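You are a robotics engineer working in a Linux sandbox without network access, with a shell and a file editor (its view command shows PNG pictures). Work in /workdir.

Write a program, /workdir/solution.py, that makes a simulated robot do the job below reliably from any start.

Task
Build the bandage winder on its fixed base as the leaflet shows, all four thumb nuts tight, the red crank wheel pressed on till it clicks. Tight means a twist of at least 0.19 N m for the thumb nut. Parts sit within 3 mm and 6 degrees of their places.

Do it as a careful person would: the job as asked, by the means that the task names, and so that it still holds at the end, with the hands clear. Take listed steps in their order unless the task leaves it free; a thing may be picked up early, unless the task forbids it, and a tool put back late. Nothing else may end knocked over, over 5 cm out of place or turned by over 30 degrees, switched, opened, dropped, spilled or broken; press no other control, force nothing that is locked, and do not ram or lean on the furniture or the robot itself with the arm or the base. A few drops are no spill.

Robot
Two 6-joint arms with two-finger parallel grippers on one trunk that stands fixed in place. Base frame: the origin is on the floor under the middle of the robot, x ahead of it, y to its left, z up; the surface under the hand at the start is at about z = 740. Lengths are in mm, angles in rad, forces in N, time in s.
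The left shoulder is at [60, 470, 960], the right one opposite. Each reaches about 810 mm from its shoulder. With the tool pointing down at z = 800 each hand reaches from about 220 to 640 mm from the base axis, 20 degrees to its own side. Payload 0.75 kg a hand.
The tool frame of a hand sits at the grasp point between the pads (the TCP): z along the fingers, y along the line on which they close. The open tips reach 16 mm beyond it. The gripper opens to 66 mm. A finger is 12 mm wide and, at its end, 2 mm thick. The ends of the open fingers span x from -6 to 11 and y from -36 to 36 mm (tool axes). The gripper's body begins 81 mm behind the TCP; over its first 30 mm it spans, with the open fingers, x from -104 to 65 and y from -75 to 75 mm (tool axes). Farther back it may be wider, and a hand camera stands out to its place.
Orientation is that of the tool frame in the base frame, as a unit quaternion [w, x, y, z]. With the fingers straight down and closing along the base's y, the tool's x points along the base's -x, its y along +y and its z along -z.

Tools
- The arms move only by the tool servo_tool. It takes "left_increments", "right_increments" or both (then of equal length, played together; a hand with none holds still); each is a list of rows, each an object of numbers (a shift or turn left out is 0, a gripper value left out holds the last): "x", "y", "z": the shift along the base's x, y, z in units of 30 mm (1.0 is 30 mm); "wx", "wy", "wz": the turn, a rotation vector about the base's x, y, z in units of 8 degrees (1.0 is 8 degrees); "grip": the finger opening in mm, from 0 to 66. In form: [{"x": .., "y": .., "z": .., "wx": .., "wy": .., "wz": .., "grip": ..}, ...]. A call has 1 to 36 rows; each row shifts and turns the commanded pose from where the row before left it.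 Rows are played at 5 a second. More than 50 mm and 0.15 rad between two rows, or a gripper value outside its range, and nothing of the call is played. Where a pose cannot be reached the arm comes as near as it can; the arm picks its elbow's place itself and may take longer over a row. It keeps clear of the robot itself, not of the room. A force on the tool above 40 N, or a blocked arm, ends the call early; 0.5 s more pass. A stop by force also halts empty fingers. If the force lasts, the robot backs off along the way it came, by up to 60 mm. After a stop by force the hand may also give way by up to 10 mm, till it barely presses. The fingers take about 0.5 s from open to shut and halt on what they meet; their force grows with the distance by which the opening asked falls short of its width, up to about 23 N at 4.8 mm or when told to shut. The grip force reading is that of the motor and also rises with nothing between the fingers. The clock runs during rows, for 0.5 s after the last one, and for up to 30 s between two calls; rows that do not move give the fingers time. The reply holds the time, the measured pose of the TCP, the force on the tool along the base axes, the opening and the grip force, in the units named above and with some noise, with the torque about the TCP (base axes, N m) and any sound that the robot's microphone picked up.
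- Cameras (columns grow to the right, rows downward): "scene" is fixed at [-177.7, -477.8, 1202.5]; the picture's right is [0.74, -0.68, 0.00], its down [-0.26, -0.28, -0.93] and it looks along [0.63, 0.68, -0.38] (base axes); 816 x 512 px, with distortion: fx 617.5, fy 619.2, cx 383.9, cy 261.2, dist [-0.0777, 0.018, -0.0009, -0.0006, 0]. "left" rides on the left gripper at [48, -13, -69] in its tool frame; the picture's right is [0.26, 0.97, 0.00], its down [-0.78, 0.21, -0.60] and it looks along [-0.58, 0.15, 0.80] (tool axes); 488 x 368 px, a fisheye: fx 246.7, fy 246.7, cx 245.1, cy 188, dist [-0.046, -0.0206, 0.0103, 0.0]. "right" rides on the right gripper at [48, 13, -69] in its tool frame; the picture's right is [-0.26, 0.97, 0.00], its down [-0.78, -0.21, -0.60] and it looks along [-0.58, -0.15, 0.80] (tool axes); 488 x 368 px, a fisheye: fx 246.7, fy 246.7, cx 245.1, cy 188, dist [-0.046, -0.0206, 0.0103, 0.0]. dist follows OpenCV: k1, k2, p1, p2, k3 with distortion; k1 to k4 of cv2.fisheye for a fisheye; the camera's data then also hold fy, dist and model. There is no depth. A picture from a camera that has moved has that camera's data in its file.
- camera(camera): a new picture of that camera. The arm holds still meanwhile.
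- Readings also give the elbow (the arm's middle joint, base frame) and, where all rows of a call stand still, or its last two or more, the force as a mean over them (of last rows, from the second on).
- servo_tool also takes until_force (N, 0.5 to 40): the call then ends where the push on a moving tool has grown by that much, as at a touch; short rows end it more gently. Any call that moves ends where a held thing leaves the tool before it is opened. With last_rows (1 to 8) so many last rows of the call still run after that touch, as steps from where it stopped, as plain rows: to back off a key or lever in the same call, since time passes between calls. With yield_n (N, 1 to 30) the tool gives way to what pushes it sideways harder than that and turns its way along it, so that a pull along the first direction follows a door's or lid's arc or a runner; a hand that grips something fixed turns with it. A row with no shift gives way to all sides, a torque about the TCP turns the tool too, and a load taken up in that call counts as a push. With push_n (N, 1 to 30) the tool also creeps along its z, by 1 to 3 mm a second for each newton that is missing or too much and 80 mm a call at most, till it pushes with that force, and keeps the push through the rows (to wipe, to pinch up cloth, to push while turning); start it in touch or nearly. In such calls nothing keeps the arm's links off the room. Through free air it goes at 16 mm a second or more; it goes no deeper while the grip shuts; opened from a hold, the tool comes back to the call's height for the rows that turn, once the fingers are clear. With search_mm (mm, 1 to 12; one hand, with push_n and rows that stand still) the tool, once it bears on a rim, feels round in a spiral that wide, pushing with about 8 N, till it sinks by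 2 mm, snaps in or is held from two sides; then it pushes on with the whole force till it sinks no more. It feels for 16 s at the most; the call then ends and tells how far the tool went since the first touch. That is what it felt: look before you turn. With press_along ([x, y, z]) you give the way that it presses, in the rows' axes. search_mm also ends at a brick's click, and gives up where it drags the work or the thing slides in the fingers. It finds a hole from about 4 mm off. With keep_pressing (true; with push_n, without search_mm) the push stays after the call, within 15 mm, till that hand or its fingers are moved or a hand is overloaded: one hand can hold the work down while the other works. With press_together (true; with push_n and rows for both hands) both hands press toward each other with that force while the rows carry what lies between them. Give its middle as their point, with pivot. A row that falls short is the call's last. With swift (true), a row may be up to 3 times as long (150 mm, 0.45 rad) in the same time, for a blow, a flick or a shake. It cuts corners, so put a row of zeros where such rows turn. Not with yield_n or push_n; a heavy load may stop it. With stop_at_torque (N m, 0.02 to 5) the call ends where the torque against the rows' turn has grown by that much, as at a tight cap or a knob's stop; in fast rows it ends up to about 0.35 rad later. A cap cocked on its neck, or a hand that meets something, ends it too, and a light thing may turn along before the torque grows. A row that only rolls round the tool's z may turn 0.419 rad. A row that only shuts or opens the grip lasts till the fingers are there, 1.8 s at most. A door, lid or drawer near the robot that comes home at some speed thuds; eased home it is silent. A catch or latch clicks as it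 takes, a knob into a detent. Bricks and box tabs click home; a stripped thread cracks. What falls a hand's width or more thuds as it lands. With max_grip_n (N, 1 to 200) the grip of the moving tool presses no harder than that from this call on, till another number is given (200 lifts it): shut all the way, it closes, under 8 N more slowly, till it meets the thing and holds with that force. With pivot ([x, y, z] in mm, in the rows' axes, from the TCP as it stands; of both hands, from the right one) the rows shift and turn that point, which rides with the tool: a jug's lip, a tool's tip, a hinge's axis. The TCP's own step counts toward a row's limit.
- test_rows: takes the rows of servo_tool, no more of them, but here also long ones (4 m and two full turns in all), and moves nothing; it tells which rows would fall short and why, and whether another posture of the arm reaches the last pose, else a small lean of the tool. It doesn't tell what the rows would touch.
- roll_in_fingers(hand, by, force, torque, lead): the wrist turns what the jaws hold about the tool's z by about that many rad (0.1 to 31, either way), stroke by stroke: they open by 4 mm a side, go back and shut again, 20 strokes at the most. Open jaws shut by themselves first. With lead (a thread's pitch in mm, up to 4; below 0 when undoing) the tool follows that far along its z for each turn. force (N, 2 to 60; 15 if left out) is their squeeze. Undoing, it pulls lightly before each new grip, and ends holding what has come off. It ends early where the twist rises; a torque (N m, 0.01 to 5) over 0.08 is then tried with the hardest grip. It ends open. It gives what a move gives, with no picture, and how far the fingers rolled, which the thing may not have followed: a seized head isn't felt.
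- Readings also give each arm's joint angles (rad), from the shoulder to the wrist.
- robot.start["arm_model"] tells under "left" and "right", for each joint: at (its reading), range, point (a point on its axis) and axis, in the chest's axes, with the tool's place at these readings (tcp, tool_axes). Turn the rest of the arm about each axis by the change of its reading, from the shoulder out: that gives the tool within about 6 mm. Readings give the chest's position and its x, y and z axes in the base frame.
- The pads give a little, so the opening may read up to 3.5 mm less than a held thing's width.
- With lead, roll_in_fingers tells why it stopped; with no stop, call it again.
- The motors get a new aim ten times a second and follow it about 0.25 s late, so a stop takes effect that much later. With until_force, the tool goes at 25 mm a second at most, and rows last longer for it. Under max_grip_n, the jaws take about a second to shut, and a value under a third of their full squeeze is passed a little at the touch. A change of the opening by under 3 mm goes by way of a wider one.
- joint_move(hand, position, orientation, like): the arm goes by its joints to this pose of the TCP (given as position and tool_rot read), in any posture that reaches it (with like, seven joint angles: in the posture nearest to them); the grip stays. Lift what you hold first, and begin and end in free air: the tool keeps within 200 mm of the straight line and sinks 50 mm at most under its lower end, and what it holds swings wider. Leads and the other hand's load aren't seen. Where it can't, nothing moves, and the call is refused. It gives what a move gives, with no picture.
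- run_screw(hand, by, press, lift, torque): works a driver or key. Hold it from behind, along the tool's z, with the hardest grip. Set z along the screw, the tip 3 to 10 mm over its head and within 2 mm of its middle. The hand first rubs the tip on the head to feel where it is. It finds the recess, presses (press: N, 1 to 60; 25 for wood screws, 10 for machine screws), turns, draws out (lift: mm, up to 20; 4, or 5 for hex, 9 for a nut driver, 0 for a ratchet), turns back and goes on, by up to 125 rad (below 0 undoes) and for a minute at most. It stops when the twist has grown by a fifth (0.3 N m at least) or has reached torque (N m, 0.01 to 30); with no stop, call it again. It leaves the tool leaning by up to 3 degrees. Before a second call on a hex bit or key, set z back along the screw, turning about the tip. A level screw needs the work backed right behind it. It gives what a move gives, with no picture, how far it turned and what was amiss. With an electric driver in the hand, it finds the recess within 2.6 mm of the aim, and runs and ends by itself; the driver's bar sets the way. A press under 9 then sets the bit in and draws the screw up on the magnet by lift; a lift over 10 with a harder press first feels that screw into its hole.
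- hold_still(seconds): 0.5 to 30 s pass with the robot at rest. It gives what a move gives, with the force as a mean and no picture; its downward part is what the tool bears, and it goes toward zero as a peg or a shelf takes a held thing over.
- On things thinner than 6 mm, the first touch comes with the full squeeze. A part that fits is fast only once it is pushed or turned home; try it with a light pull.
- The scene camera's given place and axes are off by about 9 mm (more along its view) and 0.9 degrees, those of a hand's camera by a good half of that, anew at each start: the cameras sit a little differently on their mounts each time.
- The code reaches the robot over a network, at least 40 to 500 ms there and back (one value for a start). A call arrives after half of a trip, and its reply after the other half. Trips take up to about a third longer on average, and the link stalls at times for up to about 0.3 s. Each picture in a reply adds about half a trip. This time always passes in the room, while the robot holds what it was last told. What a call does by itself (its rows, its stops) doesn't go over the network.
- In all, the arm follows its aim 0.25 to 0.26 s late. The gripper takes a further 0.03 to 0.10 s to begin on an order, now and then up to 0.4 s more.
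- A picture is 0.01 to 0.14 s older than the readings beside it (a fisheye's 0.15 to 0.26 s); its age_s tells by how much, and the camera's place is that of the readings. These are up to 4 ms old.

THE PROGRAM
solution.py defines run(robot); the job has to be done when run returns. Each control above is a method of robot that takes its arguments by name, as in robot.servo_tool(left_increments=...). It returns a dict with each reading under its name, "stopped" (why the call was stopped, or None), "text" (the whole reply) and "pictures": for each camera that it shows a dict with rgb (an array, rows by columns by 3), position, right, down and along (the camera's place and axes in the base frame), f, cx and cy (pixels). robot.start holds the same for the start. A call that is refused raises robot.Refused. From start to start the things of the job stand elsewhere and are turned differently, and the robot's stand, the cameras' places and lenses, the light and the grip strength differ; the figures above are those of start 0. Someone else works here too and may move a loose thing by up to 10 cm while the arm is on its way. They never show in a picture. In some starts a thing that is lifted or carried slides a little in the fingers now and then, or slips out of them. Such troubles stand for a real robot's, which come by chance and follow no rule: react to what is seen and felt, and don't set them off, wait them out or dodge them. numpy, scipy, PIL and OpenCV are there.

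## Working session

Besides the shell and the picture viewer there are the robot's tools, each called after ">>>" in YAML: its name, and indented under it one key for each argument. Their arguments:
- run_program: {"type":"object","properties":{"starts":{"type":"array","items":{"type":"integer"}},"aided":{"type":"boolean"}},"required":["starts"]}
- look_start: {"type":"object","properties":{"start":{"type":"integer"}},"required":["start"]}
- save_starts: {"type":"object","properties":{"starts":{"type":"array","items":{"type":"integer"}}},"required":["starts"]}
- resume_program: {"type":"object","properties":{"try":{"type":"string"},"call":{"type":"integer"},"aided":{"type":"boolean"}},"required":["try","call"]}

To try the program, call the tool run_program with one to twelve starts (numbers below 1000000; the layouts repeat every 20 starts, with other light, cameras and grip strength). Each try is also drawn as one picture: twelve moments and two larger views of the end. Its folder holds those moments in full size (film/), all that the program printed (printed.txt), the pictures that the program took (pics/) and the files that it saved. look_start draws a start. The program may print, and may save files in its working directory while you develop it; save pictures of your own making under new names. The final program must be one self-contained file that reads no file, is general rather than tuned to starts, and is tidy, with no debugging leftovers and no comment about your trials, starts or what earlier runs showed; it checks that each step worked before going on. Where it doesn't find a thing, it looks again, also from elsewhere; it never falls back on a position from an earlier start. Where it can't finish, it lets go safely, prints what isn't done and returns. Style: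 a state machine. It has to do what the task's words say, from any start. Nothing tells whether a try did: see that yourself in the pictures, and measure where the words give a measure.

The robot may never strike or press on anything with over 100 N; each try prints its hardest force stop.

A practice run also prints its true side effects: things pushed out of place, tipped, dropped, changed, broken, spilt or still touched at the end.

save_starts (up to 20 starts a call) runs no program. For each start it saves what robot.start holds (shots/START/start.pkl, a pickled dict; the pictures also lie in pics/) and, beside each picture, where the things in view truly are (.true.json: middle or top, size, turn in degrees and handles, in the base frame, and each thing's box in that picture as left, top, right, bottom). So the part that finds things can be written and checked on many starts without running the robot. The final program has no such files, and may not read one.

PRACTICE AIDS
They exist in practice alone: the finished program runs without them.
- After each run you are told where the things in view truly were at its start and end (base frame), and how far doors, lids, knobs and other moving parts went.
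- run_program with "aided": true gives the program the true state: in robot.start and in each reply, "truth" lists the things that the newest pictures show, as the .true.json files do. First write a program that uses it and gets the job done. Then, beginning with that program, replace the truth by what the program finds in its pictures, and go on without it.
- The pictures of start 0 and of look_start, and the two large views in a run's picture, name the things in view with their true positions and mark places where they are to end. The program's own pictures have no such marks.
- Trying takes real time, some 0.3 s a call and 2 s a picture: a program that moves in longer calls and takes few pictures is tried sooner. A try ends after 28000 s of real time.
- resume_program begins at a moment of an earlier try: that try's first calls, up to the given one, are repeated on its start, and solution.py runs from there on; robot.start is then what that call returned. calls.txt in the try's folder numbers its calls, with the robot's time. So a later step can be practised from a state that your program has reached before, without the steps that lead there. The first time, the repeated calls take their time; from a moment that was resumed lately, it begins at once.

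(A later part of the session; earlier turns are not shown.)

```bash
cd /workdir && wc -l src/*.py && cat src/g_job.py
```

```text
   289 src/a_geometry.py
   110 src/b_models.py
   283 src/c_vision.py
   275 src/d_arm.py
   438 src/e_world.py
   242 src/f_plan.py
   506 src/g_job.py
  2143 total


# ---------------------------------------------------------------------------------------------
# The job
# ---------------------------------------------------------------------------------------------
def view(x, y, z, yaw=0.0, tilt=0.0):
    return flat(x, y, z, yaw) @ turn("y", -tilt) @ DOWN


VIEWS = ([("left", view(*spec)) for spec in ((300, 90, 1010, -10), (410, 170, 1030, -15), (540, 340, 1000, 0),
                                             (420, 370, 1040, 0), (290, 380, 1050, 5))]
         + [("right", view(*spec)) for spec in ((300, -20, 1010, 20), (430, -110, 1020, 20), (530, -230, 1000, 10),
                                                (420, -280, 1040, 0), (290, -260, 1050, 0))])
PARKED = dict(left=view(250, 430, 1000), right=view(250, -430, 1000))

# seat is the part's pose on the plate, and depth is how far it sinks into it along the seat's z.
Step = namedtuple("Step", "name kind seat depth")
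SIDES = (("left", STUD_PLACE), ("right", -STUD_PLACE))
NUT_LEVEL = CHEEK_HEIGHT + BAR_HEIGHT
PITCH = 1.0
MOST_FAILURES = 9       # in one step
STEPS = (
    [Step(f"{side} cheek", "cheek", shift(y=y), STUD_HEIGHT) for side, y in SIDES]
    + [Step(f"roller {i + 1}", "roller", shift(x, 0, floor + 3.85), CHEEK_HEIGHT - floor) for i, (x, floor) in enumerate(ROLLER_SLOTS)]
    + [Step(f"{side} bearing", "bearing", shift(NOTCH_X, y, NOTCH_FLOOR), CHEEK_HEIGHT - NOTCH_FLOOR) for side, y in SIDES]
    + [Step("spindle", "spindle", shift(NOTCH_X, 0, SPINDLE_HEIGHT), 11.0)]
    + [Step(f"{side} clamp bar", "bar", shift(0, y, CHEEK_HEIGHT), STUD_HEIGHT - CHEEK_HEIGHT) for side, y in SIDES]
    + [Step(f"{end} {side} nut", "nut", shift(x, y, NUT_LEVEL), STUD_HEIGHT - NUT_LEVEL)
       for end, x in (("far", STUD_PLACE), ("near", -STUD_PLACE)) for side, y in SIDES[::-1]]
    + [Step("crank wheel", "wheel", shift(NOTCH_X, SPINDLE_STOP, SPINDLE_HEIGHT) @ turn("x", 90), SPINDLE_STOP - SPINDLE_TIP)])


class Job:
    """Each state is a method that returns the name of the next one."""

    def __init__(self, robot):
        self.world = World(robot)
        self.todo, self.failures = list(STEPS), 0
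        self.arm = self.part = self.planner = self.route = self.place = self.grasp = None
        self.tight, self.turned = False, 0.0
        self.parked, self.to_fetch = set(), []

    # Helpers -----------------------------------------------------------------------------------
    @property
    def step(self):
        return self.todo[0]

    @property
    def handling(self):
        return HANDLING[self.part.lie]

    def use(self, arm):
        """Takes the other arm out of the way."""
        for other in self.world.arms:
            if other is not arm and other not in self.parked:
                other.travel(PARKED[other.side])
                self.parked.add(other)
        self.parked.discard(arm)
        self.arm = arm

    def look_from(self, arm, T):
        self.use(arm)
        arm.travel(T, grip=OPEN if arm.width < OPEN - 4 else None)
        return self.world.look(arm)

    def holding(self, height, offset=np.eye(4)):
        """The hand's pose that has the held part at a height over its seat."""
        return self.world.plate.T @ self.place @ shift(z=height) @ offset @ inv(self.part.local)

    def feet(self):
        """How far the part's feet are from their places, in the seat's axes."""
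        return apply(inv(self.world.plate.T @ self.place) @ self.part.T, self.handling.feet) - self.handling.feet

    def look_at_load(self):
        fit = self.world.look(self.arm, search=False)
        note("  look", fit.match(self.part), fit.match(self.world.plate), self.arm.width, self.feet().ravel() if self.place is not None else "")
        if (fit.match(self.part) < 0.2 and self.place is not None) or self.arm.width < self.route.width - 5:
            raise Trouble(f"the {self.part.kind} is not in the fingers as it should be")

    def hover(self, height):
        """Moves the part over its seat, and again while friction leaves it off to a side."""
        for _ in range(3):
            self.arm.move(self.holding(height), 8)
            note("  hover", self.feet().ravel())
            if np.abs(self.feet()[:, :2]).max() < 0.9:
                break

    def rub(self, height, radius, yaw):
        """Rubs the held part in widening circles, so that it finds its way in."""
        rows = np.arange(1, 33)
        sizes = np.minimum(rows / 26, (33 - rows) / 5)
        offsets = [flat(radius * size * np.cos(row * np.pi / 4), radius * size * np.sin(row * np.pi / 4), 0,
                        yaw * size * np.sin(row * 0.4 * np.pi)) for row, size in zip(rows, sizes)]
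        joints = self.arm.joints(self.holding(height, np.array(offsets + offsets[-1:] * 2)))
        if self.step.kind == "wheel":
            self.arm.push(joints)
        else:
            self.arm.send(joints + self.arm.band(joints) * (0, 1, 0, 0, 0, 0))
        note("  rubbed", self.feet().ravel())

    def round_stud(self, height, start, end, pace=8.0):
        """Joint angles that take the hand round a nut's stud from one yaw to another, by pace degrees a row."""
        rows = np.arange(int(abs(end - start) / pace) + 3)
        speeds = np.minimum(1 + np.minimum(rows, rows[::-1]), 3)
        yaws = start + (end - start) * np.cumsum(speeds) / speeds.sum()
        return self.arm.joints(self.world.plate.T @ self.step.seat @ shift(z=height) @ turn("z", yaws) @ self.grasp)

    def twist(self, height, first, last):
        """Turns a nut in short steps; tells the yaw reached and whether the fingers slid over it.

        They ride up its corners, and so open a little, only under more twist than a tight nut needs.
        """
        arm, narrowest = self.arm, self.arm.width
        yaws = np.linspace(first, last, int((first - last) / 12.5) + 2)
        for start, end in zip(yaws, yaws[1:]):
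            arm.push(self.round_stud(height, start, end)[-3::2], 1)
            note("    step", first - end, arm.width, arm.torque)
            if arm.width > narrowest + 0.7:
                return end, True
            if norm((apply(arm.T, PAD) - self.planner.seat[:3, 3])[:2]) > 5:
                return end, False
            narrowest = min(narrowest, arm.width)
        return last, False

    def approach(self, grasp):
        """Brings the open fingers round a part that is on the plate."""
        arm, part = self.arm, self.part
        arm.travel(backed(part.T @ grasp, 35), grip=self.route.width + PICK_GAP)
        self.world.look(arm, search=False)
        arm.move(backed(part.T @ grasp, 7), 8)
        arm.push(arm.line(part.T @ grasp, 4))

    def set_out(self, route, planner):
        note("route", planner.part.lie, route.cost, route.arm.side, route.direct, route.skewed, route.goal[:3, 3], route.goal[:3, 2], np.arcsin(route.goal[2, 1]) / DEG, route.span)
        self.route, self.planner, self.part = route, planner, planner.part
        self.place, self.tight, self.turned = None, False, 0.0
        self.use(route.arm)
        self.arm.clicked = False
        return "pick"

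    def let_go(self):
        self.arm.grip(max(self.arm.width, self.route.width) + RELEASE_GAP)
        self.arm.load = None

    # States: finding things --------------------------------------------------------------------
    def survey(self):
        """Looks over the table.  The plate has to be found before other things can be placed."""
        world, views, pictures = self.world, list(VIEWS), []
        for count, (side, T) in enumerate(views):
            picture = self.look_from(getattr(world, side), T).picture
            if world.plate.state != "unseen":
                picture.camera = SimpleNamespace(T=picture.T)
                pictures.append(picture)
            elif count < len(VIEWS):
                views.insert(max(len(views) - 5, count + 2), (side, shift(30, 0, 10) @ T))
        if world.plate.state == "unseen":
            raise Trouble("the base was not found")
        world.map_strangers(pictures)
        world.left.wall = world.plate.T[1, 3] + WALL
        self.to_fetch = [part for kind in ("bearing", "bar", "nut", "wheel") for part in world.of(kind, "loose") if world.behind_plate(part.T)]
        note("unseen", [p.kind for p in world.parts if p.state == "unseen"], world.plate.T[:2, 3])
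        return "choose"

    def search(self):
        """Looks for a missing part from other places, first where such a part was last seen."""
        world, kind = self.world, self.step.kind
        world.upset.add(kind)
        last = min(world.of(kind, "unseen"), key=lambda part: norm(part.T[:2, 3] - self.arm.T[:2, 3])).T[:3, 3]
        views = [(getattr(world, side), shift(20, 25 - 50 * (self.failures % 2), -45) @ T) for side, T in VIEWS]
        views.sort(key=lambda view: norm(view[1][:2, 3] + (40, 0) - last[:2]))
        for arm, T in [vantage(world.arms, last, 45 * self.failures + yaw) for yaw in (0, 90, 180) if last.any()] + views:
            self.look_from(arm, T)
            if world.of(kind, "loose"):
                return "choose"
        world.decoys.clear()
        raise Trouble(f"no {kind} was found")

    # States: taking a part ---------------------------------------------------------------------
    def choose(self):
        if not self.todo:
            return "finish"
        if self.to_fetch:
            return "fetch"
        world, step = self.world, self.step
        planners = [Planner(world, part, step) for part in world.of(step.kind, "loose")]
        if not planners:
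            return "search"
        route, planner = best_route(planners)
        if not np.isfinite(route.cost):
            for planner in planners:
                world.dismiss(planner.part)
            raise Trouble(f"no grasp reaches a {step.kind}")
        return self.set_out(route, planner)

    def fetch(self):
        """Brings a part round from behind the plate while the winder is not yet in the way."""
        part = self.to_fetch.pop()
        route, planner = best_route([Planner(self.world, part, next(step for step in STEPS if step.kind == part.kind))])
        return self.set_out(route._replace(direct=False), planner) if part.state == "loose" and np.isfinite(route.cost) else "choose"

    def pick(self):
        """Looks at the part from two heights on the way down, and takes it if it has stayed in its place."""
        world, arm, part, route = self.world, self.arm, self.part, self.route
        planned, lie, opening = part.T, part.lie, min(route.span + PICK_GAP, OPEN)
        arm.travel(backed(route.goal, 70), grip=opening)
        picture = world.look(arm, search=False).picture
        if not world.in_rack(part):
            world.confirm(arm, picture, part, max(0.7 - 0.1 * self.failures, 0.3))
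        world.search(arm, picture)
        change = gap(planned, part.T)
        note("  seen", part.state, part.lie, change / sigmas(1, 1))
        symmetric = len(self.handling.lying) == len(ALL_TURNS)
        if part.state != "loose" or part.lie != lie or norm(change[:3]) > 12 or (norm(change[3:]) > 15 * DEG and not symmetric):
            raise Trouble(f"the {part.kind} is not where it was")
        relative = inv(part.T) @ shift(*change[:3]) @ route.goal if symmetric else inv(planned) @ route.goal
        rise = shift(z=opening / 2 * abs(route.goal[2, 1]))        # of a leaning hand, whose lower finger must clear the table
        arm.move(rise @ backed(part.T @ relative, 24), 15)
        fit = world.look(arm, search=False)
        note("  near", fit.match(part), gap(arm.T, backed(part.T @ relative, 24)) / sigmas(1, 1))
        if part.state != "loose" or (fit.match(part) < 0.3 and not world.in_rack(part)):
            raise Trouble(f"the {part.kind} is not where it was")
        arm.move(backed(part.T @ relative, 7 + 0.5 * rise[2, 3]), 8)
        arm.push(arm.line(part.T @ relative, 4))
        if rise[2, 3] > 1:
            arm.grip(route.span + 5)
            arm.press(shift(z=-1) @ part.T @ relative, 4)
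        note("  at", gap(arm.T, part.T @ relative) / sigmas(1, 1))
        arm.grip(0)
        note("  width", arm.width, arm.reply[arm.side + "_grip_force"])
        if not route.width - 4.5 < arm.width < (opening - 1 if route.skewed else route.width + 1.5):
            part.state = "unseen"
            world.upset.add(part.kind)
            raise Trouble(f"the fingers missed the {part.kind}")
        slip = inv(shift(*PAD)) @ inv(arm.T) @ part.T @ relative @ shift(*PAD)
        slip = shift(*PAD) @ twist(gap(np.eye(4), slip) * (1, 0, 1, 0, 1, 0)) @ shift(*-PAD)
        part.hold(arm, slip @ inv(relative if lie == "wheel" else route.grasp))
        part.unturned = slip @ inv(relative) if route.skewed and not symmetric else None
        world.unsettle(part)
        arm.move(shift(z=30) @ arm.T, 8)
        return "carry" if route.direct and lie not in FALLS else "stop_over"

    def stop_over(self):
        """Puts the part down where a better grasp can take it; a fallen one is set up if the grasp allows."""
        arm, part = self.arm, self.part
        setting_up = self.route.direct and part.lie in FALLS
        self.place, self.failures = None, self.failures + 0.5
        _, spot, turned = self.planner.stopover(arm, inv(part.local), setting_up)
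        place = spot @ turned
        note("stopover", place[:3, 3], heading(place), setting_up)
        arm.travel(shift(z=25) @ place @ inv(part.local))
        self.look_at_load()
        arm.move(shift(z=7) @ place @ inv(part.local), 8)
        arm.press(shift(z=-1.5) @ place @ inv(part.local), 4)
        note("  down", gap(part.T, place) / sigmas(1, 1))
        self.let_go()
        part.put_down(on_table(2, 2))
        if setting_up and part.lie in HALFWAY:
            part.lay(spot, on_table(4, 8), HALFWAY[part.lie])
        elif setting_up:
            part.state = "unseen"
        arm.move(backed(arm.T, 50))
        self.world.look(arm)
        return "choose"

    # States: putting a part in -----------------------------------------------------------------
    def carry(self):
        arm, step = self.arm, self.step
        costs = self.planner.seating(arm, inv(self.part.local)[None])[0]
        note("  seating", costs.min())
        self.place = step.seat @ self.handling.seated[costs.argmin()]
        if step.kind == "nut":
            self.place = step.seat @ turn("z", self.planner.stroke(arm, inv(self.part.local))[0])
        arm.travel(self.holding(max(step.depth + 24, STUD_HEIGHT + 20 - step.seat[2, 3])))
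        self.look_at_load()
        return "insert"

    def insert(self):
        """Brings the part onto its seat and feels for the way in."""
        arm, depth, kind = self.arm, self.step.depth, self.step.kind
        lead_in, radius, yaw = dict(nut=(1.3, 2.5, 0), wheel=(2.5, 4, 0)).get(kind, (2.5, 4, 2))

        def entered():
            return self.feet()[:, 2].max() < depth - lead_in

        for _ in range(4):
            arm.move(self.holding(depth + 11), 8)
            self.look_at_load()
            self.hover(depth + 5)
            arm.press(self.holding(depth - 6), 3)
            note("  down", self.feet().ravel(), arm.force)
            for rubbed in range(3):
                if rubbed or not entered():
                    self.rub(depth - 6, radius, yaw)
                self.look_at_load()
                if entered():
                    return dict(cheek="pass_shoulder", bar="pass_shoulder", nut="start_nut", wheel="press_wheel").get(kind, "push_home")
            arm.push(arm.line(shift(*12 * self.planner.seat[:3, 2]) @ arm.T, 5))
        raise Trouble(f"the {self.step.name} does not go in")

    def pass_shoulder(self):
        """Swings a part to and fro as it comes down over the shoulders at which the studs' threads end.

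        A soft arm that is held up pushes away from its base, so the swings are drawn toward that.
        """
        arm, shoulder = self.arm, STUD_SHOULDER - self.step.seat[2, 3]
        outward = (inv(self.world.plate.T @ self.place)[:3, :3] @ (arm.T - arm.base.T)[:3, 3])[:2]
        outward, rows = complex(*outward) / norm(outward), np.arange(1, 35)
        for swing in (2.8, 3.5, 4.5, 5.5, 3.0, 6.5):
            height = self.feet()[:, 2]
            if height.max() < shoulder - 1.8:
                return "push_home"
            heights = np.interp(rows, (0, 24), (min(height.mean(), shoulder + 5), shoulder - 7))
            swings = swing * np.sin(rows * np.pi / 3) * np.exp(1j * np.array([0, 1.2, -0.6, 0.6, -1.2, 0])[rows // 6])
            offsets = outward * (swings - 0.3 * swing - 0.35 * np.maximum(shoulder - heights, 0)) * ramp(rows, 35, 31)
            arm.push(arm.joints(self.holding(0, np.array([shift(o.real, o.imag, h) for o, h in zip(offsets, heights)]))))
            self.look_at_load()
            note("  swung", swing, int(self.feet()[:, 2].max() < shoulder - 1.8), self.feet().ravel(), arm.force)
        return "push_home"

    def push_home(self):
        """Pushes in short stages, so that a part that binds is not forced but wiggled."""
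        arm, overshoots = self.arm, [5, 5, 8, 8, 11]
        while overshoots:
            aim = max(self.feet()[:, 2].mean() - 18, -3)
            arm.press(self.holding(aim), 6)
            note("  home", self.feet().ravel(), arm.force)
            height = self.feet()[:, 2].max()
            if height > max(aim + 7, 1.5):
                self.rub(max(height - 12, -overshoots[0]), 2, 1)
            elif aim > 0:
                continue
            overshoots.pop(0)
            self.look_at_load()
            if self.feet()[:, 2].max() < 5 and self.feet()[:, 2].mean() < 3.5:
                return "release"
        raise Trouble(f"the {self.step.name} does not go home")

    def start_nut(self):
        """Gives the nut its first turn, pressing it onto the thread."""
        self.grasp, start = inv(self.part.local), heading(self.place)
        first, last = self.planner.stroke(self.arm, self.grasp)
        start += 360 * round((first - start) / 360)
        note("  yaws", start, first, last)
        self.arm.push(self.round_stud(self.feet()[0, 2] - 4, start, last))
        self.place = self.step.seat @ turn("z", last)
        return "release"

    def run_down(self):
        """Turns the nut stroke by stroke, first briskly and then feeling for the end of its way."""
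        world, part, seat, onward = self.world, self.part, self.step.seat, self.planner.onward
        arm = min(onward, key=lambda arm: onward[arm].min() - (arm is self.arm))
        self.use(arm)
        self.grasp = self.planner.grasps[onward[arm].argmin()]
        first, last = self.planner.stroke(arm, self.grasp)
        height, turned, unwatched, slips = self.feet()[0, 2], 0.0, 0.0, 0
        note("  tighten", first, last, self.grasp[:3, 2], height)
        part.mount(world.plate, seat @ shift(z=height))
        self.approach(turn("z", first) @ self.grasp)
        while self.step.depth - 5 < height + PITCH * self.turned / 360 and turned < 360 * (self.step.depth / PITCH + 2):
            ready = world.plate.T @ seat @ shift(z=height + 0.5) @ turn("z", first) @ self.grasp
            arm.settle(ready)
            arm.grip(0)
            if abs(arm.width - self.route.width + 1) > 3:
                raise Trouble(f"the fingers missed the {self.step.name}")
            level = height + (arm.T - ready)[2, 3]
            if height - PITCH * (first - last) / 360 > 2.2 and self.failures < 2:
                arm.push(self.round_stud(level, first, last), 1)
                yaw, slipped = last, False
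            else:
                yaw, slipped = self.twist(level, first, last)
            note("  stroke", first - yaw, slipped, height, level - height, arm.width, arm.force, arm.torque)
            slips = slips + 1 if slipped else 0
            if slips == 3:
                self.tight = True
                return "release"
            self.turned, turned, unwatched = (angle + first - yaw for angle in (self.turned, turned, unwatched))
            height = max(height - PITCH * (first - yaw) / 360, 0.5)
            arm.follow(self.round_stud(height + 0.5, yaw, first), 2, self.route.width + PICK_GAP)
            if unwatched > 300:
                part.mount(world.plate, seat @ shift(z=height))
                fit = world.look(arm, search=False)
                note("  nut", fit.match(part), self.feet().ravel(), height)
                height, unwatched = self.feet()[0, 2], 0.0
                if fit.match(part) < 0.3 or (turned > 900 and height > self.step.depth - 3.2):
                    raise Trouble(f"the {self.step.name} does not run on its thread")
        self.place, self.grasp = self.step.seat, turn("z", first) @ self.grasp
        part.mount(world.plate, self.place @ shift(z=height))
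        return "regrip"

    def lift_off(self):
        """A nut that slides down its stud or never comes tight is upside down, and is taken off to be turned over."""
        arm, part = self.arm, self.part
        self.failures += 1
        arm.move(self.holding(self.step.depth + 15), 4)
        self.look_at_load()
        part.lie = "nut upside down"
        self.world.upset.add(part.kind)
        self.route, self.planner = self.route._replace(direct=False), Planner(self.world, part, self.step)
        return "stop_over"

    def press_wheel(self):
        """Pushes the wheel on, a little harder each time, till it clicks."""
        arm = self.arm
        for height in (4, -2, -4.5, -7, -9.5, -12):
            if not arm.clicked:
                arm.press(self.holding(height), 4)
                note("  pressed", self.feet().ravel(), arm.force, arm.clicked)
        if not arm.clicked:
            raise Trouble("the crank wheel does not click")
        arm.move(shift(*1.5 * self.planner.seat[:3, 2]) @ arm.T, 4)
        return "release"

    def release(self):
        arm, part = self.arm, self.part
        self.grasp = inv(part.T) @ arm.T
        height = max(self.feet()[:, 2].mean(), 0) if part.kind in ("nut", "wheel") else 0
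        self.let_go()
        part.mount(self.world.plate, self.place @ shift(z=height))
        arm.move(backed(arm.T, 50), 10)
        return "check"

    def check(self):
        """Looks whether the part is in its seat, short of it or not there at all, if need be from several sides."""
        world, arm, part, step = self.world, self.arm, self.part, self.step
        for yaw in (None, 0, 120, 240):
            fit = world.look(arm) if yaw is None else self.look_from(*vantage([arm], self.planner.seat[:3, 3], yaw))
            match = fit.match(part)
            if match < 0.4:
                places = [self.place @ shift(z=height) for height in np.arange(0, step.depth + 2, 3)]
                match = world.find_mounted(arm, fit.picture, part, places)
            note("  mounted", match, fit.match(world.plate), self.feet().ravel())
            if match > 0.3 and np.abs(self.feet()[:, :2]).max() < 2.8:
                break
        else:
            part.state, self.place = "unseen", None
            world.upset.add(part.kind)
            raise Trouble(f"the {step.name} is not in its place")
        if part.kind == "nut" and not self.tight:
            return "run_down"
        short = 0.6 * self.feet()[:, 2].mean() + 0.4 * self.feet()[:, 2].max()
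        if not arm.clicked if part.kind == "wheel" else short > min(2.2 + 0.6 * self.failures, 4):
            self.failures, self.tight = self.failures + 1, False
            return "run_down" if part.kind == "nut" else "regrip"
        self.todo.pop(0)
        self.failures, self.place = 0, None
        return "choose"

    def regrip(self):
        """Takes hold again of a part that stands short of its seat."""
        arm, part = self.arm, self.part
        self.approach(self.grasp)
        arm.grip(0)
        if abs(arm.width - self.route.width + 1.5) > 3:
            raise Trouble(f"the fingers missed the {self.step.name}")
        part.hold(arm, inv(arm.T) @ part.T)
        return dict(cheek="pass_shoulder", bar="pass_shoulder", nut="lift_off", wheel="press_wheel").get(part.kind, "push_home")

    # States: trouble and the end ---------------------------------------------------------------
    def recover(self):
        """Finds out whether the hand still holds its part, and gets clear."""
        world, arm, part = self.world, self.arm, self.part
        at_seat = self.place is not None and np.abs(self.feet()[:, :2]).max() < 8
        height = self.feet()[:, 2].max() if at_seat else np.inf
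        if arm.load and arm.width > self.route.width - 5:
            if part.kind in ("nut", "wheel") and height < self.step.depth - 1.5:
                return "release"
            arm.push(arm.line(self.holding(self.step.depth + 15) if height < self.step.depth + 10 else shift(z=20) @ arm.T, 6))
            return "stop_over"
        if arm.load and height < self.step.depth + 10:
            return "release"
        if arm.load:
            part.put_down(on_table(5, 5))
            part.state, arm.load, self.place = "unseen", None, None
            world.upset.add(part.kind)
        arm.grip(max(arm.width + 6, self.route.width + RELEASE_GAP))
        arm.move(backed(arm.T, 40), 10)
        if self.place is not None:
            return "check"
        world.look(arm)
        return "choose"

    def finish(self):
        """Puts down what the hand may still hold, takes both hands clear and tells what is left to do."""
        for action in (self.free_hand, lambda: self.use(None)):
            try:
                action()
            except Trouble as trouble:
                print(f"While finishing: {trouble}.")
        print("Not done: " + ", ".join(step.name for step in self.todo) + "." if self.todo else "The winder is built.")

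    def free_hand(self):
        if self.arm.load:
            getattr(self, self.recover())()


def run(robot):
    job, state = Job(robot), "survey"
    while state:
        try:
            state = getattr(job, state)()
        except (Trouble, robot.Refused) as trouble:
            print(f"Trouble in {state}: {trouble}.")
            job.failures += 1
            state = "recover" if job.part else "survey"
        if state and job.failures > MOST_FAILURES:
            state = "finish"
```

```bash
cd /workdir && cat dev/x22.py; cat dev/mk.sh; cat dev/clean.py; cat dev/ed.py
```

```text
def run(robot):
    try:
        r,job=resume(robot,'022_start11/state_0445_run_down.pkl'); job.turned=0.0; job.failures=0; state='run_down'; t0=robot.start['time']; tried=0
        while state:
            now=max(a.reply['time'] for a in job.world.arms)
            note('STATE',state,job.failures,round(now)); dump_state(job,f'state_{Logged.count:04d}_{state}.pkl')
            tried+=state=='run_down'
            if tried==2: print('height after the first turn',job.feet()[0,2]); break
            try: state=getattr(job,state)()
            except (Trouble,robot.Refused) as e:
                note('TROUBLE',e); print(f'Trouble in {state} at {round(now)}: {str(e)[:100]}'); job.failures+=1; state='recover'
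            if job.failures>7 or now>t0+500: break
    except Exception: note(_tb.format_exc()); print(_tb.format_exc()[-400:])
#!/bin/bash
cd /workdir && cat src/*.py dev/harness.py dev/base.py "$@" > solution.py && python -m py_compile solution.py
import glob,re,sys
s=''.join(open(f).read() for f in sorted(glob.glob('/workdir/src/*.py')))
s=''.join(l for l in s.splitlines(True) if not re.match(r'\s*(if best: )?note\(',l))
assert 'note(' not in s
open(sys.argv[1] if len(sys.argv)>1 else '/workdir/solution.py','w').write(s)
compile(s,'solution.py','exec'); print(len(s.splitlines()),'lines')
def sub(fn,a,b,n=1):
    fn='/workdir/'+fn
    s=open(fn).read(); assert s.count(a)>=1,(fn,a); open(fn,'w').write(s.replace(a,b,n))
def cut(fn,a,b,new):
    fn='/workdir/'+fn
    s=open(fn).read(); i=s.index(a); j=s.index(b,i) if b else len(s); open(fn,'w').write(s[:i]+new+s[j:])
A,B,C,D,E,F,G=['src/'+n+'.py' for n in ('a_geometry','b_models','c_vision','d_arm','e_world','f_plan','g_job')]
```

```bash
cd /workdir && cat src/e_world.py
```

```text
# ---------------------------------------------------------------------------------------------
# The things on the table: finding them and keeping track of them
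# ---------------------------------------------------------------------------------------------
KIT = dict(plate=1, rack=1, cheek=2, roller=3, bearing=2, spindle=1, bar=2, nut=4, wheel=1)
# How a thing is found: its material, the heights at which that shows, the height of its origin,
# and the turns at which its footprint is tried.
Sign = namedtuple("Sign", "lie material heights level yaws")
SIGNS = (Sign("plate", "brown", (17,), PLATE_HEIGHT, range(0, 90, 6)),
         Sign("roller", "cream", (22,), RACK_AXIS["roller"], range(0, 180, 5)),
         Sign("roller", "cream", (9,), 7, range(0, 180, 5)),
         Sign("spindle", "steel", (21,), RACK_AXIS["spindle"], range(0, 180, 5)),
         Sign("spindle", "steel", (9,), 8.8, range(0, 180, 5)),
         Sign("spindle", "steel", (30,), 29, range(0, 180, 5)),
         Sign("cheek on its left", "blue", (5, 16), 0, range(0, 180, 5)),
         Sign("cheek", "blue", (12, 32, 52), 0, range(0, 180, 5)),
         Sign("bar", "wood", (2, 10), 0, range(0, 180, 5)),
         Sign("wheel", "red", (3, 16), 0, (0,)),
         Sign("wheel on its rim", "red", (12, 40), 0, range(0, 360, 20)),
         Sign("bearing", "brass", (2, 7, 15), 0, (0,)),
         Sign("nut", "black", (3, 13), 0, (0,)))
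# Turns that leave the footprint much the same, so that only a closer look tells them apart.
TURNS = {**dict.fromkeys(("rack", "roller", "spindle", "bar", "bar on its side", "nut", "nut upside down"), (0,)),
         **dict.fromkeys(("cheek", "cheek on its right", "cheek on its left"), (0, 180)),
         **dict.fromkeys(("bearing", "bearing on its end", "bearing upside down", "nut on its side"), range(0, 180, 30)),
         **dict.fromkeys(("wheel", "wheel on its rim", "wheel upside down"), range(0, 360, 20)),
         "bearing on its side": range(0, 360, 30), "plate": (0, 90, 180, 270)}
LEAST_SHARE = dict(plate=0.65, rack=0.3, cheek=0.66, roller=0.6, bearing=0.35, spindle=0.4, bar=0.55, nut=0.55, wheel=0.42)
Sighting = namedtuple("Sighting", "lie merit evidence share sound T seen")
CELL = 2.0
AREA_X, AREA_Y = np.arange(180, 860, CELL), np.arange(-560, 660, CELL)


def cells(points):
    """Row and column of points in a map of the table."""
    return (np.clip(np.rint((points[..., 1] - AREA_Y[0]) / CELL), 0, len(AREA_Y) - 1).astype(int),
            np.clip(np.rint((points[..., 0] - AREA_X[0]) / CELL), 0, len(AREA_X) - 1).astype(int))


def fill(image, points, value):
    """Fills the convex hull of points (column, row)."""
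    cv2.fillConvexPoly(image, cv2.convexHull(np.rint(points * 8).astype(np.int32)), value, shift=3)


@functools.cache
def stencil(sign, yaw):
    """A filter that answers 1 to the footprint of a thing with nothing of its colour around it."""
    model = MODELS[sign.lie]
    half = int(model.radius / CELL) + 8
    inner = np.zeros((2 * half + 1,) * 2, np.uint8)
    for solid in model.solids:
        if solid.material == MATERIAL[sign.material]:
            fill(inner, apply(turn("z", yaw), solid.points)[:, :2] / CELL + half, 1)
    ring = cv2.dilate(inner, disc(6)) - cv2.dilate(inner, disc(2))
    return (inner / inner.sum() - ring / ring.sum()).astype(np.float32)


class Part(Frame):
    """state is "unseen", "loose", "held" or "mounted"."""

    def __init__(self, belief, kind):
        super().__init__(belief, MODELS[kind])
        self.kind, self.lie, self.state = kind, kind, "unseen"
        self.unturned = None        # its pose in a skewed hand, in case the fingers have not lined it up
        self.evidence = 0.0         # what speaks for its lying this way round

    def lay(self, T, sigma, lie=None):
        self.put(None, T, sigma, shift(*T[:3, 3]))
        self.state, self.lie = "loose", lie or self.lie
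        self.model = MODELS[self.lie]

    def nudge(self, sigma):
        """It may have been moved by about that much."""
        self.belief.P[self.slots, self.slots] += np.diag((sigma / np.maximum(self.sigma, 1e-9)) ** 2)

    def put_down(self, sigma):
        self.lay(flat(*self.T[:2, 3], TABLE - self.model.underside, heading(self.T)), sigma)

    def hold(self, arm, T, slide=1.0):
        self.put(arm.hand, T, sigmas((2 * slide, 0.4, 2 * slide), (1.0, 3 * slide, 1.0)), shift(*PAD))
        self.state, arm.load = "held", self

    def mount(self, plate, T):
        self.put(plate, T, sigmas(1.5, 2))
        self.state = "mounted"


class Plan:
    """A picture laid flat on the table, to search for footprints in."""

    REACH = 340

    def __init__(self, picture):
        self.picture, self.levels = picture, {}
        x, y = picture.T[:2, 3]
        self.xs, self.ys = AREA_X[np.abs(AREA_X - x) < self.REACH], AREA_Y[np.abs(AREA_Y - y) < self.REACH]

    def read(self, image, height):
        if height not in self.levels:
            x, y = np.meshgrid(self.xs, self.ys)
            points = np.c_[x.ravel(), y.ravel(), np.full(x.size, TABLE + height)]
            self.levels[height] = self.picture.pixels(points).reshape(*x.shape, 2)
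        return self.picture.read(image.astype(np.float32), self.levels[height])

    def candidates(self, sign, free):
        """The likeliest poses of a thing among the free pixels, best first."""
        likeness = ramp(self.picture.like(sign.material), 0.3, 0.7) * free
        if sign.material == "steel":        # unlike a soft shadow, it is darker than what lies on both sides of it
            light = self.picture.rgb[..., 0] + 0.03
            likeness = likeness * ramp(cv2.morphologyEx(light, cv2.MORPH_CLOSE, disc(16)) / light, 1.1, 1.25)
        shown = np.min([self.read(likeness, height) for height in sign.heights], axis=0)
        area, found = np.sum(stencil(sign, 0) > 0), []
        _, labels = cv2.connectedComponents(cv2.dilate((shown > 0.5).astype(np.uint8), disc(4)))
        for label, (rows, columns) in enumerate(find_objects(labels), 1):
            patch = shown[rows, columns] * (labels[rows, columns] == label)
            for _ in range(3):
                if patch.sum() < 0.3 * area:
                    break
                scores = np.array([cv2.filter2D(patch, -1, stencil(sign, yaw), borderType=cv2.BORDER_CONSTANT)
                                   for yaw in sign.yaws])
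                turned, row, column = best = np.unravel_index(scores.argmax(), scores.shape)
                if scores[best] < 0.3:
                    break
                T = flat(self.xs[columns][column], self.ys[rows][row], TABLE + sign.level, sign.yaws[turned])
                found.append((scores[best], T))
                taken = np.zeros(patch.shape, np.uint8)
                fill(taken, (apply(T, MODELS[sign.lie].points)[:, :2] - (self.xs[columns][0], self.ys[rows][0])) / CELL, 1)
                patch = patch * (cv2.dilate(taken, disc(3)) == 0)
        return [T for _, T in sorted(found, key=lambda item: -item[0])]


class World:
    def __init__(self, robot):
        self.belief = Belief()
        self.arms = self.left, self.right = [Arm(robot, self.belief, side) for side in ("left", "right")]
        self.parts = [Part(self.belief, kind) for kind, count in KIT.items() for _ in range(count)]
        self.plate, self.rack = self.parts[:2]
        self.trial, self.decoys = Frame(self.belief), []
        self.upset = set()      # kinds of parts of which one may have fallen
        self.strangers = np.zeros((len(AREA_Y), len(AREA_X)), np.float32)

    def of(self, kind, state):
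        return [part for part in self.parts if part.kind == kind and part.state == state]

    def known(self):
        return [part for part in self.parts if part.state != "unseen"]

    def hiding(self, arm):
        other = self.left if arm is self.right else self.right
        return self.known() + arm.fingers + other.fingers + [other.body]

    def look(self, arm, search=True):
        """Takes a picture, and learns from it where the hand and the things are."""
        picture = arm.snap()
        if self.plate.state != "unseen" and Outline(picture, self.plate, self.hiding(arm)).doubt() > 2.5:
            self.anchor(arm, picture)
        fit = self.track(arm, picture)
        if search:
            self.search(arm, picture)
        return fit

    def anchor(self, arm, picture):
        """Brings a hand that is badly known to terms with the plate, if that is far from where it should show."""
        fit = Fit(picture, [self.plate], self.hiding(arm))
        plain = fit.match(self.plate)
        fit.undo()
        free = picture.valid & ~picture.cover(arm.fingers, 2)
        for T in Plan(picture).candidates(SIGNS[0], free)[:1] if plain < 0.65 else ():
            quarter = 90 * round((heading(self.plate.T) - heading(T)) / 90)
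            self.trial.model = self.plate.model
            self.trial.put(picture.camera, inv(picture.T) @ T @ turn("z", quarter), sigmas(10, 4))
            fit = Fit(picture, [self.trial], arm.fingers, 20)
            better, seen = fit.share(self.trial) > 0.55 and fit.match(self.trial) > plain + 0.08, self.trial.local
            note("anchor", plain, fit.share(self.trial), fit.match(self.trial), better)
            fit.undo()
            if better:
                self.belief.align(self.plate, self.trial.put(picture.camera, seen))

    def track(self, arm, picture):
        """Fits all known things; those that are plainly not where they were become unseen."""
        bodies, hiding = self.known(), self.hiding(arm)
        if arm.load:
            self.refit_load(arm, picture)
        for spindle in filter(self.in_rack, bodies):
            T = inv(self.rack.T) @ spindle.T
            notch = flat(T[0, 3] - wrap(T[0, 3] - 20, 40), T[1, 3], T[2, 3], heading(T) - wrap(heading(T), 180))
            self.belief.tie(spindle, self.trial.put(self.rack, notch), sigmas((0.8, 99, 99), (99, 99, 0.5)))
        fit = Fit(picture, bodies, hiding)
        poor = [body for body in fit.outlines if fit.match(body) < 0.3]
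        if poor:
            fit.undo()
            for body in poor:
                if body.state == "loose" and body is not self.plate and not self.in_rack(body) and self.gone(picture, body, hiding):
                    body.state = "unseen"
            fit = Fit(picture, [body for body in bodies if body not in poor], self.hiding(arm))
        fit.keep()
        return fit

    def in_rack(self, part):
        """Whether a part is the spindle in its notch.  It mirrors the table, so the rack is the better guide to it."""
        return part.kind == "spindle" and part.state == self.rack.state == "loose" and "spindle" not in self.upset

    def dismiss(self, part):
        """What was taken for a part is passed over until a search has found nothing better."""
        part.state = "unseen"
        self.decoys.append((part.kind, part.T[:2, 3]))

    def unsettle(self, part):
        """Taking a part may have nudged those around it."""
        for other in self.known():
            if other.state == "loose" and other is not self.plate and norm(other.T[:2, 3] - part.T[:2, 3]) < part.model.radius + 50:
                other.nudge(on_table(2.5, 1.5))

    def find_mounted(self, arm, picture, part, places):
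        """Takes the best fitting of several poses on the plate as that of a part, and tells how well it fits."""
        results = []
        for place in places:
            part.mount(self.plate, place)
            fit = Fit(picture, [part], self.hiding(arm))
            results.append((fit.match(part), place))
            fit.undo()
        part.mount(self.plate, max(results, key=lambda result: result[0])[1])
        fit = Fit(picture, [part], self.hiding(arm))
        fit.keep()
        return fit.match(part)

    def refit_load(self, arm, picture):
        """A held part may have slid or swung in the fingers since it was last seen."""
        part, before, results = arm.load, arm.load.local, []
        guesses = [(swing, slide, shift(*PAD) @ turn("y", swing) @ shift(*-PAD) @ before) for swing, slide
                   in ((0, 0.3), (0, 1), (3, 1), (-3, 1), (7, 1), (-7, 1), (12, 1.5), (-12, 1.5), (18, 2), (-18, 2), (0, 4))]
        if part.unturned is not None:
            way = gap(shift(*-PAD) @ before, shift(*-PAD) @ part.unturned)[3:]
            guesses += [(0, 2, shift(*PAD) @ pose(rotation=rotation(way * share)) @ shift(*-PAD) @ before) for share in (0.25, 0.5, 0.75, 1)]
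        for swing, slide, guess in guesses:
            part.hold(arm, guess, slide)
            fit = Fit(picture, [part], self.hiding(arm))
            results.append((0.75 * fit.match(part) + 0.25 * fit.share(part) - 0.003 * abs(swing), part.local))
            fit.undo()
            if results[-1][0] > 0.72:
                break
        share, found = max(results, key=lambda result: result[0])
        note("load", np.array([r[0] for r in results]), gap(before, found) / sigmas(1, 1))
        part.hold(arm, found if share > 0.3 else before, 0.3)

    @staticmethod
    def colour(picture, body, hiding):
        """The share of a body that is in view, and how much that looks as it should."""
        pixels = picture.pixels(apply(body.T, body.model.skin[::1 + len(body.model.skin) // 150]))
        _, owner, material, _ = picture.render([body] + [other for other in hiding if other is not body], pixels)
        shown = (owner == 0) & picture.inside(pixels)
        if not shown.any():
            return 0.0, 0.0
        column, row = np.rint(pixels[shown]).astype(int).T
        return shown.sum() / max(np.sum(picture.render([body], pixels)[1] == 0), 1), picture.likeness[material[shown], row, column].mean()

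    def gone(self, picture, body, hiding):
        shown, colour = self.colour(picture, body, hiding)
        return shown > 0.6 and colour < 0.4 and norm(body.T[:3, 3] - picture.T[:3, 3]) < 380

    def search(self, arm, picture):
        """Looks for the things that are unseen."""
        plan = Plan(picture)
        for sign in SIGNS:
            kind = sign.lie.split()[0]
            wanted = len(self.of(kind, "unseen"))
            if wanted and self.worth_trying(sign, kind):
                free = picture.valid & ~picture.cover(self.hiding(arm), 1)
                for T in list(filter(self.on_bench, plan.candidates(sign, free)))[:wanted + 2]:
                    for part in self.of(kind, "unseen")[:1]:
                        self.identify(arm, picture, part, [T], on_table(4, 4 if len(sign.yaws) > 30 else 12))
            if sign is SIGNS[1]:
                self.search_rack(arm, picture)
        for part in self.parts:
            if part.kind in RACK_AXIS and part.kind in self.upset and part.state == "unseen":
                self.search_askew(arm, plan, part)
        for spindle in self.of("spindle", "loose"):
            self.orient(arm, picture, spindle)

    def on_bench(self, T):
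        x, y, _ = (T - self.plate.T)[:3, 3]
        return self.plate.state == "unseen" or (x > BENCH_FRONT + 8 and y < WALL - 20)

    def behind_plate(self, T):
        """Whether poses lie where the finished winder stands in the hands' way."""
        x, y = np.moveaxis((T - self.plate.T)[..., :2, 3], -1, 0)
        return (x > 95) & (np.abs(y) < 125)

    def worth_trying(self, sign, kind):
        """The rollers lead to the rack, and a known rack tells where its parts lie."""
        if kind in RACK_AXIS:
            return sign is SIGNS[1] and self.plate.state != self.rack.state == "unseen"
        return kind == "plate" or (self.plate.state != "unseen" and (sign.lie == kind or kind in self.upset))

    def search_askew(self, arm, plan, part):
        """A roller or the spindle that fell may rest on the table or anywhere on the rack, also with one end only."""
        picture, places = plan.picture, self.notches(part.kind)
        free = picture.valid & ~picture.cover([body for body in self.hiding(arm) if body is not self.rack], 1)
        for sign in SIGNS:
            if sign.lie == part.kind:
                near = [T for T in plan.candidates(sign, free) if self.on_bench(T) and norm((T - picture.T)[:3, 3]) < 350]
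                places += [T @ turn("x", tilt) @ shift(y=along) for T in near[:2] for along in (0, -12, 12)
                           for tilt in ((0, -8, 8) if sign.level == RACK_AXIS[part.kind] else (0,))]
        places = [T @ HALF_TURNS[int(T[:3, 1] @ part.T[:3, 1] < 0)] for T in places]
        self.identify(arm, picture, part, places, on_table(4, 4))

    def search_rack(self, arm, picture):
        """The rack shows little of itself and the spindle has no colour, so the rollers lead to both."""
        def in_notch(rack, part):
            x, y, _ = apply(inv(rack), part.T[:3, 3])
            return np.abs(x - np.array(RACK_NOTCHES)).min() < 6 and abs(y) < 7

        racked = [part for part in self.of("roller", "loose") if part.T[2, 3] > TABLE + 15 and norm((part.T - picture.T)[:3, 3]) < 420]
        if racked and (self.rack.state == "unseen" or not ("roller" in self.upset or all(in_notch(self.rack.T, part) for part in racked))):
            places = [part.T @ shift(-x, 0, -RACK_AXIS["roller"]) for part in racked for x in RACK_NOTCHES]
            places = [T for k, T in enumerate(places) if all(norm((T - other)[:3, 3]) > 5 for other in places[:k])]
            counts = [sum(in_notch(T, part) for part in racked) for T in places]
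            self.identify(arm, picture, self.rack, [T for T, count in zip(places, counts) if count == max(counts)], on_table(2, 1))
            for part in self.of("bar", "loose") + racked if self.rack.state == "loose" else ():
                if self.overlaps(part) if part.kind == "bar" else not in_notch(self.rack.T, part):
                    part.state = "unseen"
        for kind in RACK_AXIS:
            for part in self.of(kind, "unseen")[:1] if kind not in self.upset else ():
                self.identify(arm, picture, part, self.notches(kind), on_table(2.5, 1.5))

    def notches(self, kind):
        """Where the rack has room for a part, even if its own place was mistaken by a notch."""
        return [self.rack.T @ shift(x, 0, RACK_AXIS[kind]) for x in range(-100, 101, 40) if self.rack.state == "loose"]

    def orient(self, arm, picture, spindle):
        """The ends of the spindle differ little, so the evidence of all pictures is added up."""
        hiding, self.trial.model = [body for body in self.hiding(arm) if body is not spindle], spindle.model
        evidence = []
        for half in HALF_TURNS:
            fit = Fit(picture, [self.trial.put(None, spindle.T @ half, on_table(3, 3))], hiding, 10)
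            evidence.append(fit.evidence(self.trial))
            fit.undo()
        if min(evidence) > -99:
            spindle.evidence += evidence[0] - evidence[1]
            note("orient", evidence[0] - evidence[1], spindle.evidence)
        if spindle.evidence < 0:
            spindle.rest, spindle.evidence = spindle.rest @ HALF_TURNS[1], -spindle.evidence
            spindle.nudge(on_table(3, 1))
            self.belief.set(self.belief.x)

    def confirm(self, arm, picture, part, strictness):
        """Fits a part afresh in a near picture; what is not there after all is dismissed."""
        before, is_rod = part.T, part.kind in RACK_AXIS
        self.identify(arm, picture, part, [before if is_rod else flat(*before[:3, 3], heading(before))], on_table(3, 6), strictness)
        if part.state != "loose" and is_rod and part.kind in self.upset:
            self.search_askew(arm, Plan(picture), part.put(None, before))
        if part.state != "loose":
            self.dismiss(part.put(None, before))

    def identify(self, arm, picture, part, places, sigma, strictness=1.0):
        """Takes the place, lie and turn that fit best, if they fit well, as those of a thing.

        A strictness under 1 is for a thing that was seen there before.
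        """
        part.state, upset, expected = "unseen", part.kind in self.upset, part.lie if strictness < 1 else part.kind
        places = [T for T in places if not any(kind == part.kind and norm(T[:2, 3] - spot) < 15 for kind, spot in self.decoys)]
        lies = [part.kind] + [lie for lie in FALLS if upset and lie.startswith(part.kind)]
        propped = sigmas((0, 0, 7), (4, 4, 0)) * (upset and part.model.radius > 70)     # it may rest on other things
        sightings = [sighting for lie in lies for sighting in self.sightings(arm, picture, part, lie, places, sigma + propped, strictness)]
        bests = [max(own, key=lambda sighting: sighting.merit) for _, own in itertools.groupby(sightings, lambda sighting: sighting.lie)]
        favour = 12 if part.kind == "bearing" else 4
        best = max(bests, key=lambda sighting: sighting.evidence + favour * (sighting.lie == expected), default=None)
        if best: note("identify", part.kind, [(b.lie[len(part.kind):], round(b.evidence), round(b.share, 2)) for b in bests], best.T[:3, 3].round(), best.sound)
        if best and best.sound:
            part.lay(best.T, on_table(40, 12) + propped, best.lie)
            self.belief.align(part, self.trial.put(picture.camera, best.seen))
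            Fit(picture, [part], self.hiding(arm), 4).keep()
            part.evidence *= strictness < 1 or upset
        else:
            part.state = "unseen"

    def sightings(self, arm, picture, part, lie, places, sigma, strictness):
        """Fits a thing that lies in a certain way, from the turns at these places that have its colour best."""
        hiding, starts = [body for body in self.hiding(arm) if body is not part], []
        least_shown = 0.25 if part is self.rack or strictness < 1 else 0.55
        least_colour = 0.35 if part.kind in ("bearing", "rack") else 0.45
        for T in [place @ turn("z", yaw) for place in places for yaw in TURNS[lie]]:
            part.lay(T, sigma, lie)
            shown, colour = self.colour(picture, part, hiding)
            if shown > least_shown and not self.overlaps(part):
                starts.append((colour, T))
        for _, T in sorted(starts, key=lambda start: -start[0])[:dict(wheel=2, spindle=36).get(lie, 8)]:
            part.lay(T, sigma, lie)
            fit = Fit(picture, [part], hiding, 20 if part is self.plate else 10)
            shown, colour = self.colour(picture, part, hiding)
            share, evidence, T = fit.share(part, 1 - strictness), fit.evidence(part), part.T
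            colour -= self.halo(picture, part, hiding) * (1 if strictness == 1 else ramp(share, 0.8, 0.5))
            sound = share > strictness * LEAST_SHARE[part.kind] and shown > least_shown and colour > strictness * least_colour
            if max(TURNS[lie]) < 180 and abs(wrap(heading(T) - heading(places[0]))) > 90 and len(places) == 1:
                T = T @ HALF_TURNS[1]
            merit = evidence if part.kind == "bearing" else share
            if part.kind in RACK_AXIS and part.kind in self.upset:
                sound = sound and evidence > 5 * strictness
                merit = evidence if sound else -np.inf
            sighting = Sighting(lie, merit, evidence, share, sound, T, inv(picture.T) @ T)
            fit.undo()
            yield sighting

    @staticmethod
    def halo(picture, part, hiding):
        """What it counts against a small part that its colour goes on around it."""
        if part.kind not in ("bearing", "nut"):
            return 0.0
        ring = picture.cover([part], 5) & ~picture.cover([part], 2) & ~picture.cover(hiding, 2) & picture.valid
        spill = picture.likeness[part.model.solids[0].material][ring].sum() / (ring.sum() + 1)
        return float(spill) * (10 if part.kind == "bearing" else 2)

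    def overlaps(self, part):
        """Whether the middle of a thing lies within the bounds of another."""
        middle = apply(part.T, part.model.middle)
        for other in self.known():
            if other is not part and not (other is self.rack and middle[2] > TABLE + 15 and part.kind in RACK_AXIS) and part is not self.rack:
                point = apply(inv(other.T), middle)
                if np.all((point > other.model.points.min(axis=0) - 4) & (point < other.model.points.max(axis=0) + 4)):
                    return True
        return False

    def map_strangers(self, pictures):
        """Heights of the coloured things that are no parts of the kit."""
        x, y = np.meshgrid(AREA_X[::2], AREA_Y[::2])
        heights = np.array([10, 30, 50, 70, 90])
        votes = np.zeros((len(heights), *x.shape))
        for picture in pictures:
            rgb = picture.rgb + 0.03
            tint = np.log(rgb.max(axis=2) / rgb.min(axis=2))
            vote = np.where(tint > 0.25, 1.0 * ~picture.cover(self.known(), 5), -9.0 * (tint < 0.1) * (rgb[..., 1] > 0.6))
            for level, height in zip(votes, heights):
                pixels = picture.pixels(np.c_[x.ravel(), y.ravel(), np.full(x.size, TABLE + height)]).reshape(*x.shape, 2)
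                level += picture.read((vote * picture.valid).astype(np.float32), pixels, cv2.INTER_NEAREST)
        solid = [cv2.morphologyEx((level > 1.5).astype(np.uint8), cv2.MORPH_OPEN, disc(1)) for level in votes]
        tops = np.max(solid * (heights + 15)[:, None, None], axis=0).astype(np.float32)
        self.strangers = cv2.resize(tops, self.strangers.shape[::-1], interpolation=cv2.INTER_NEAREST)
```

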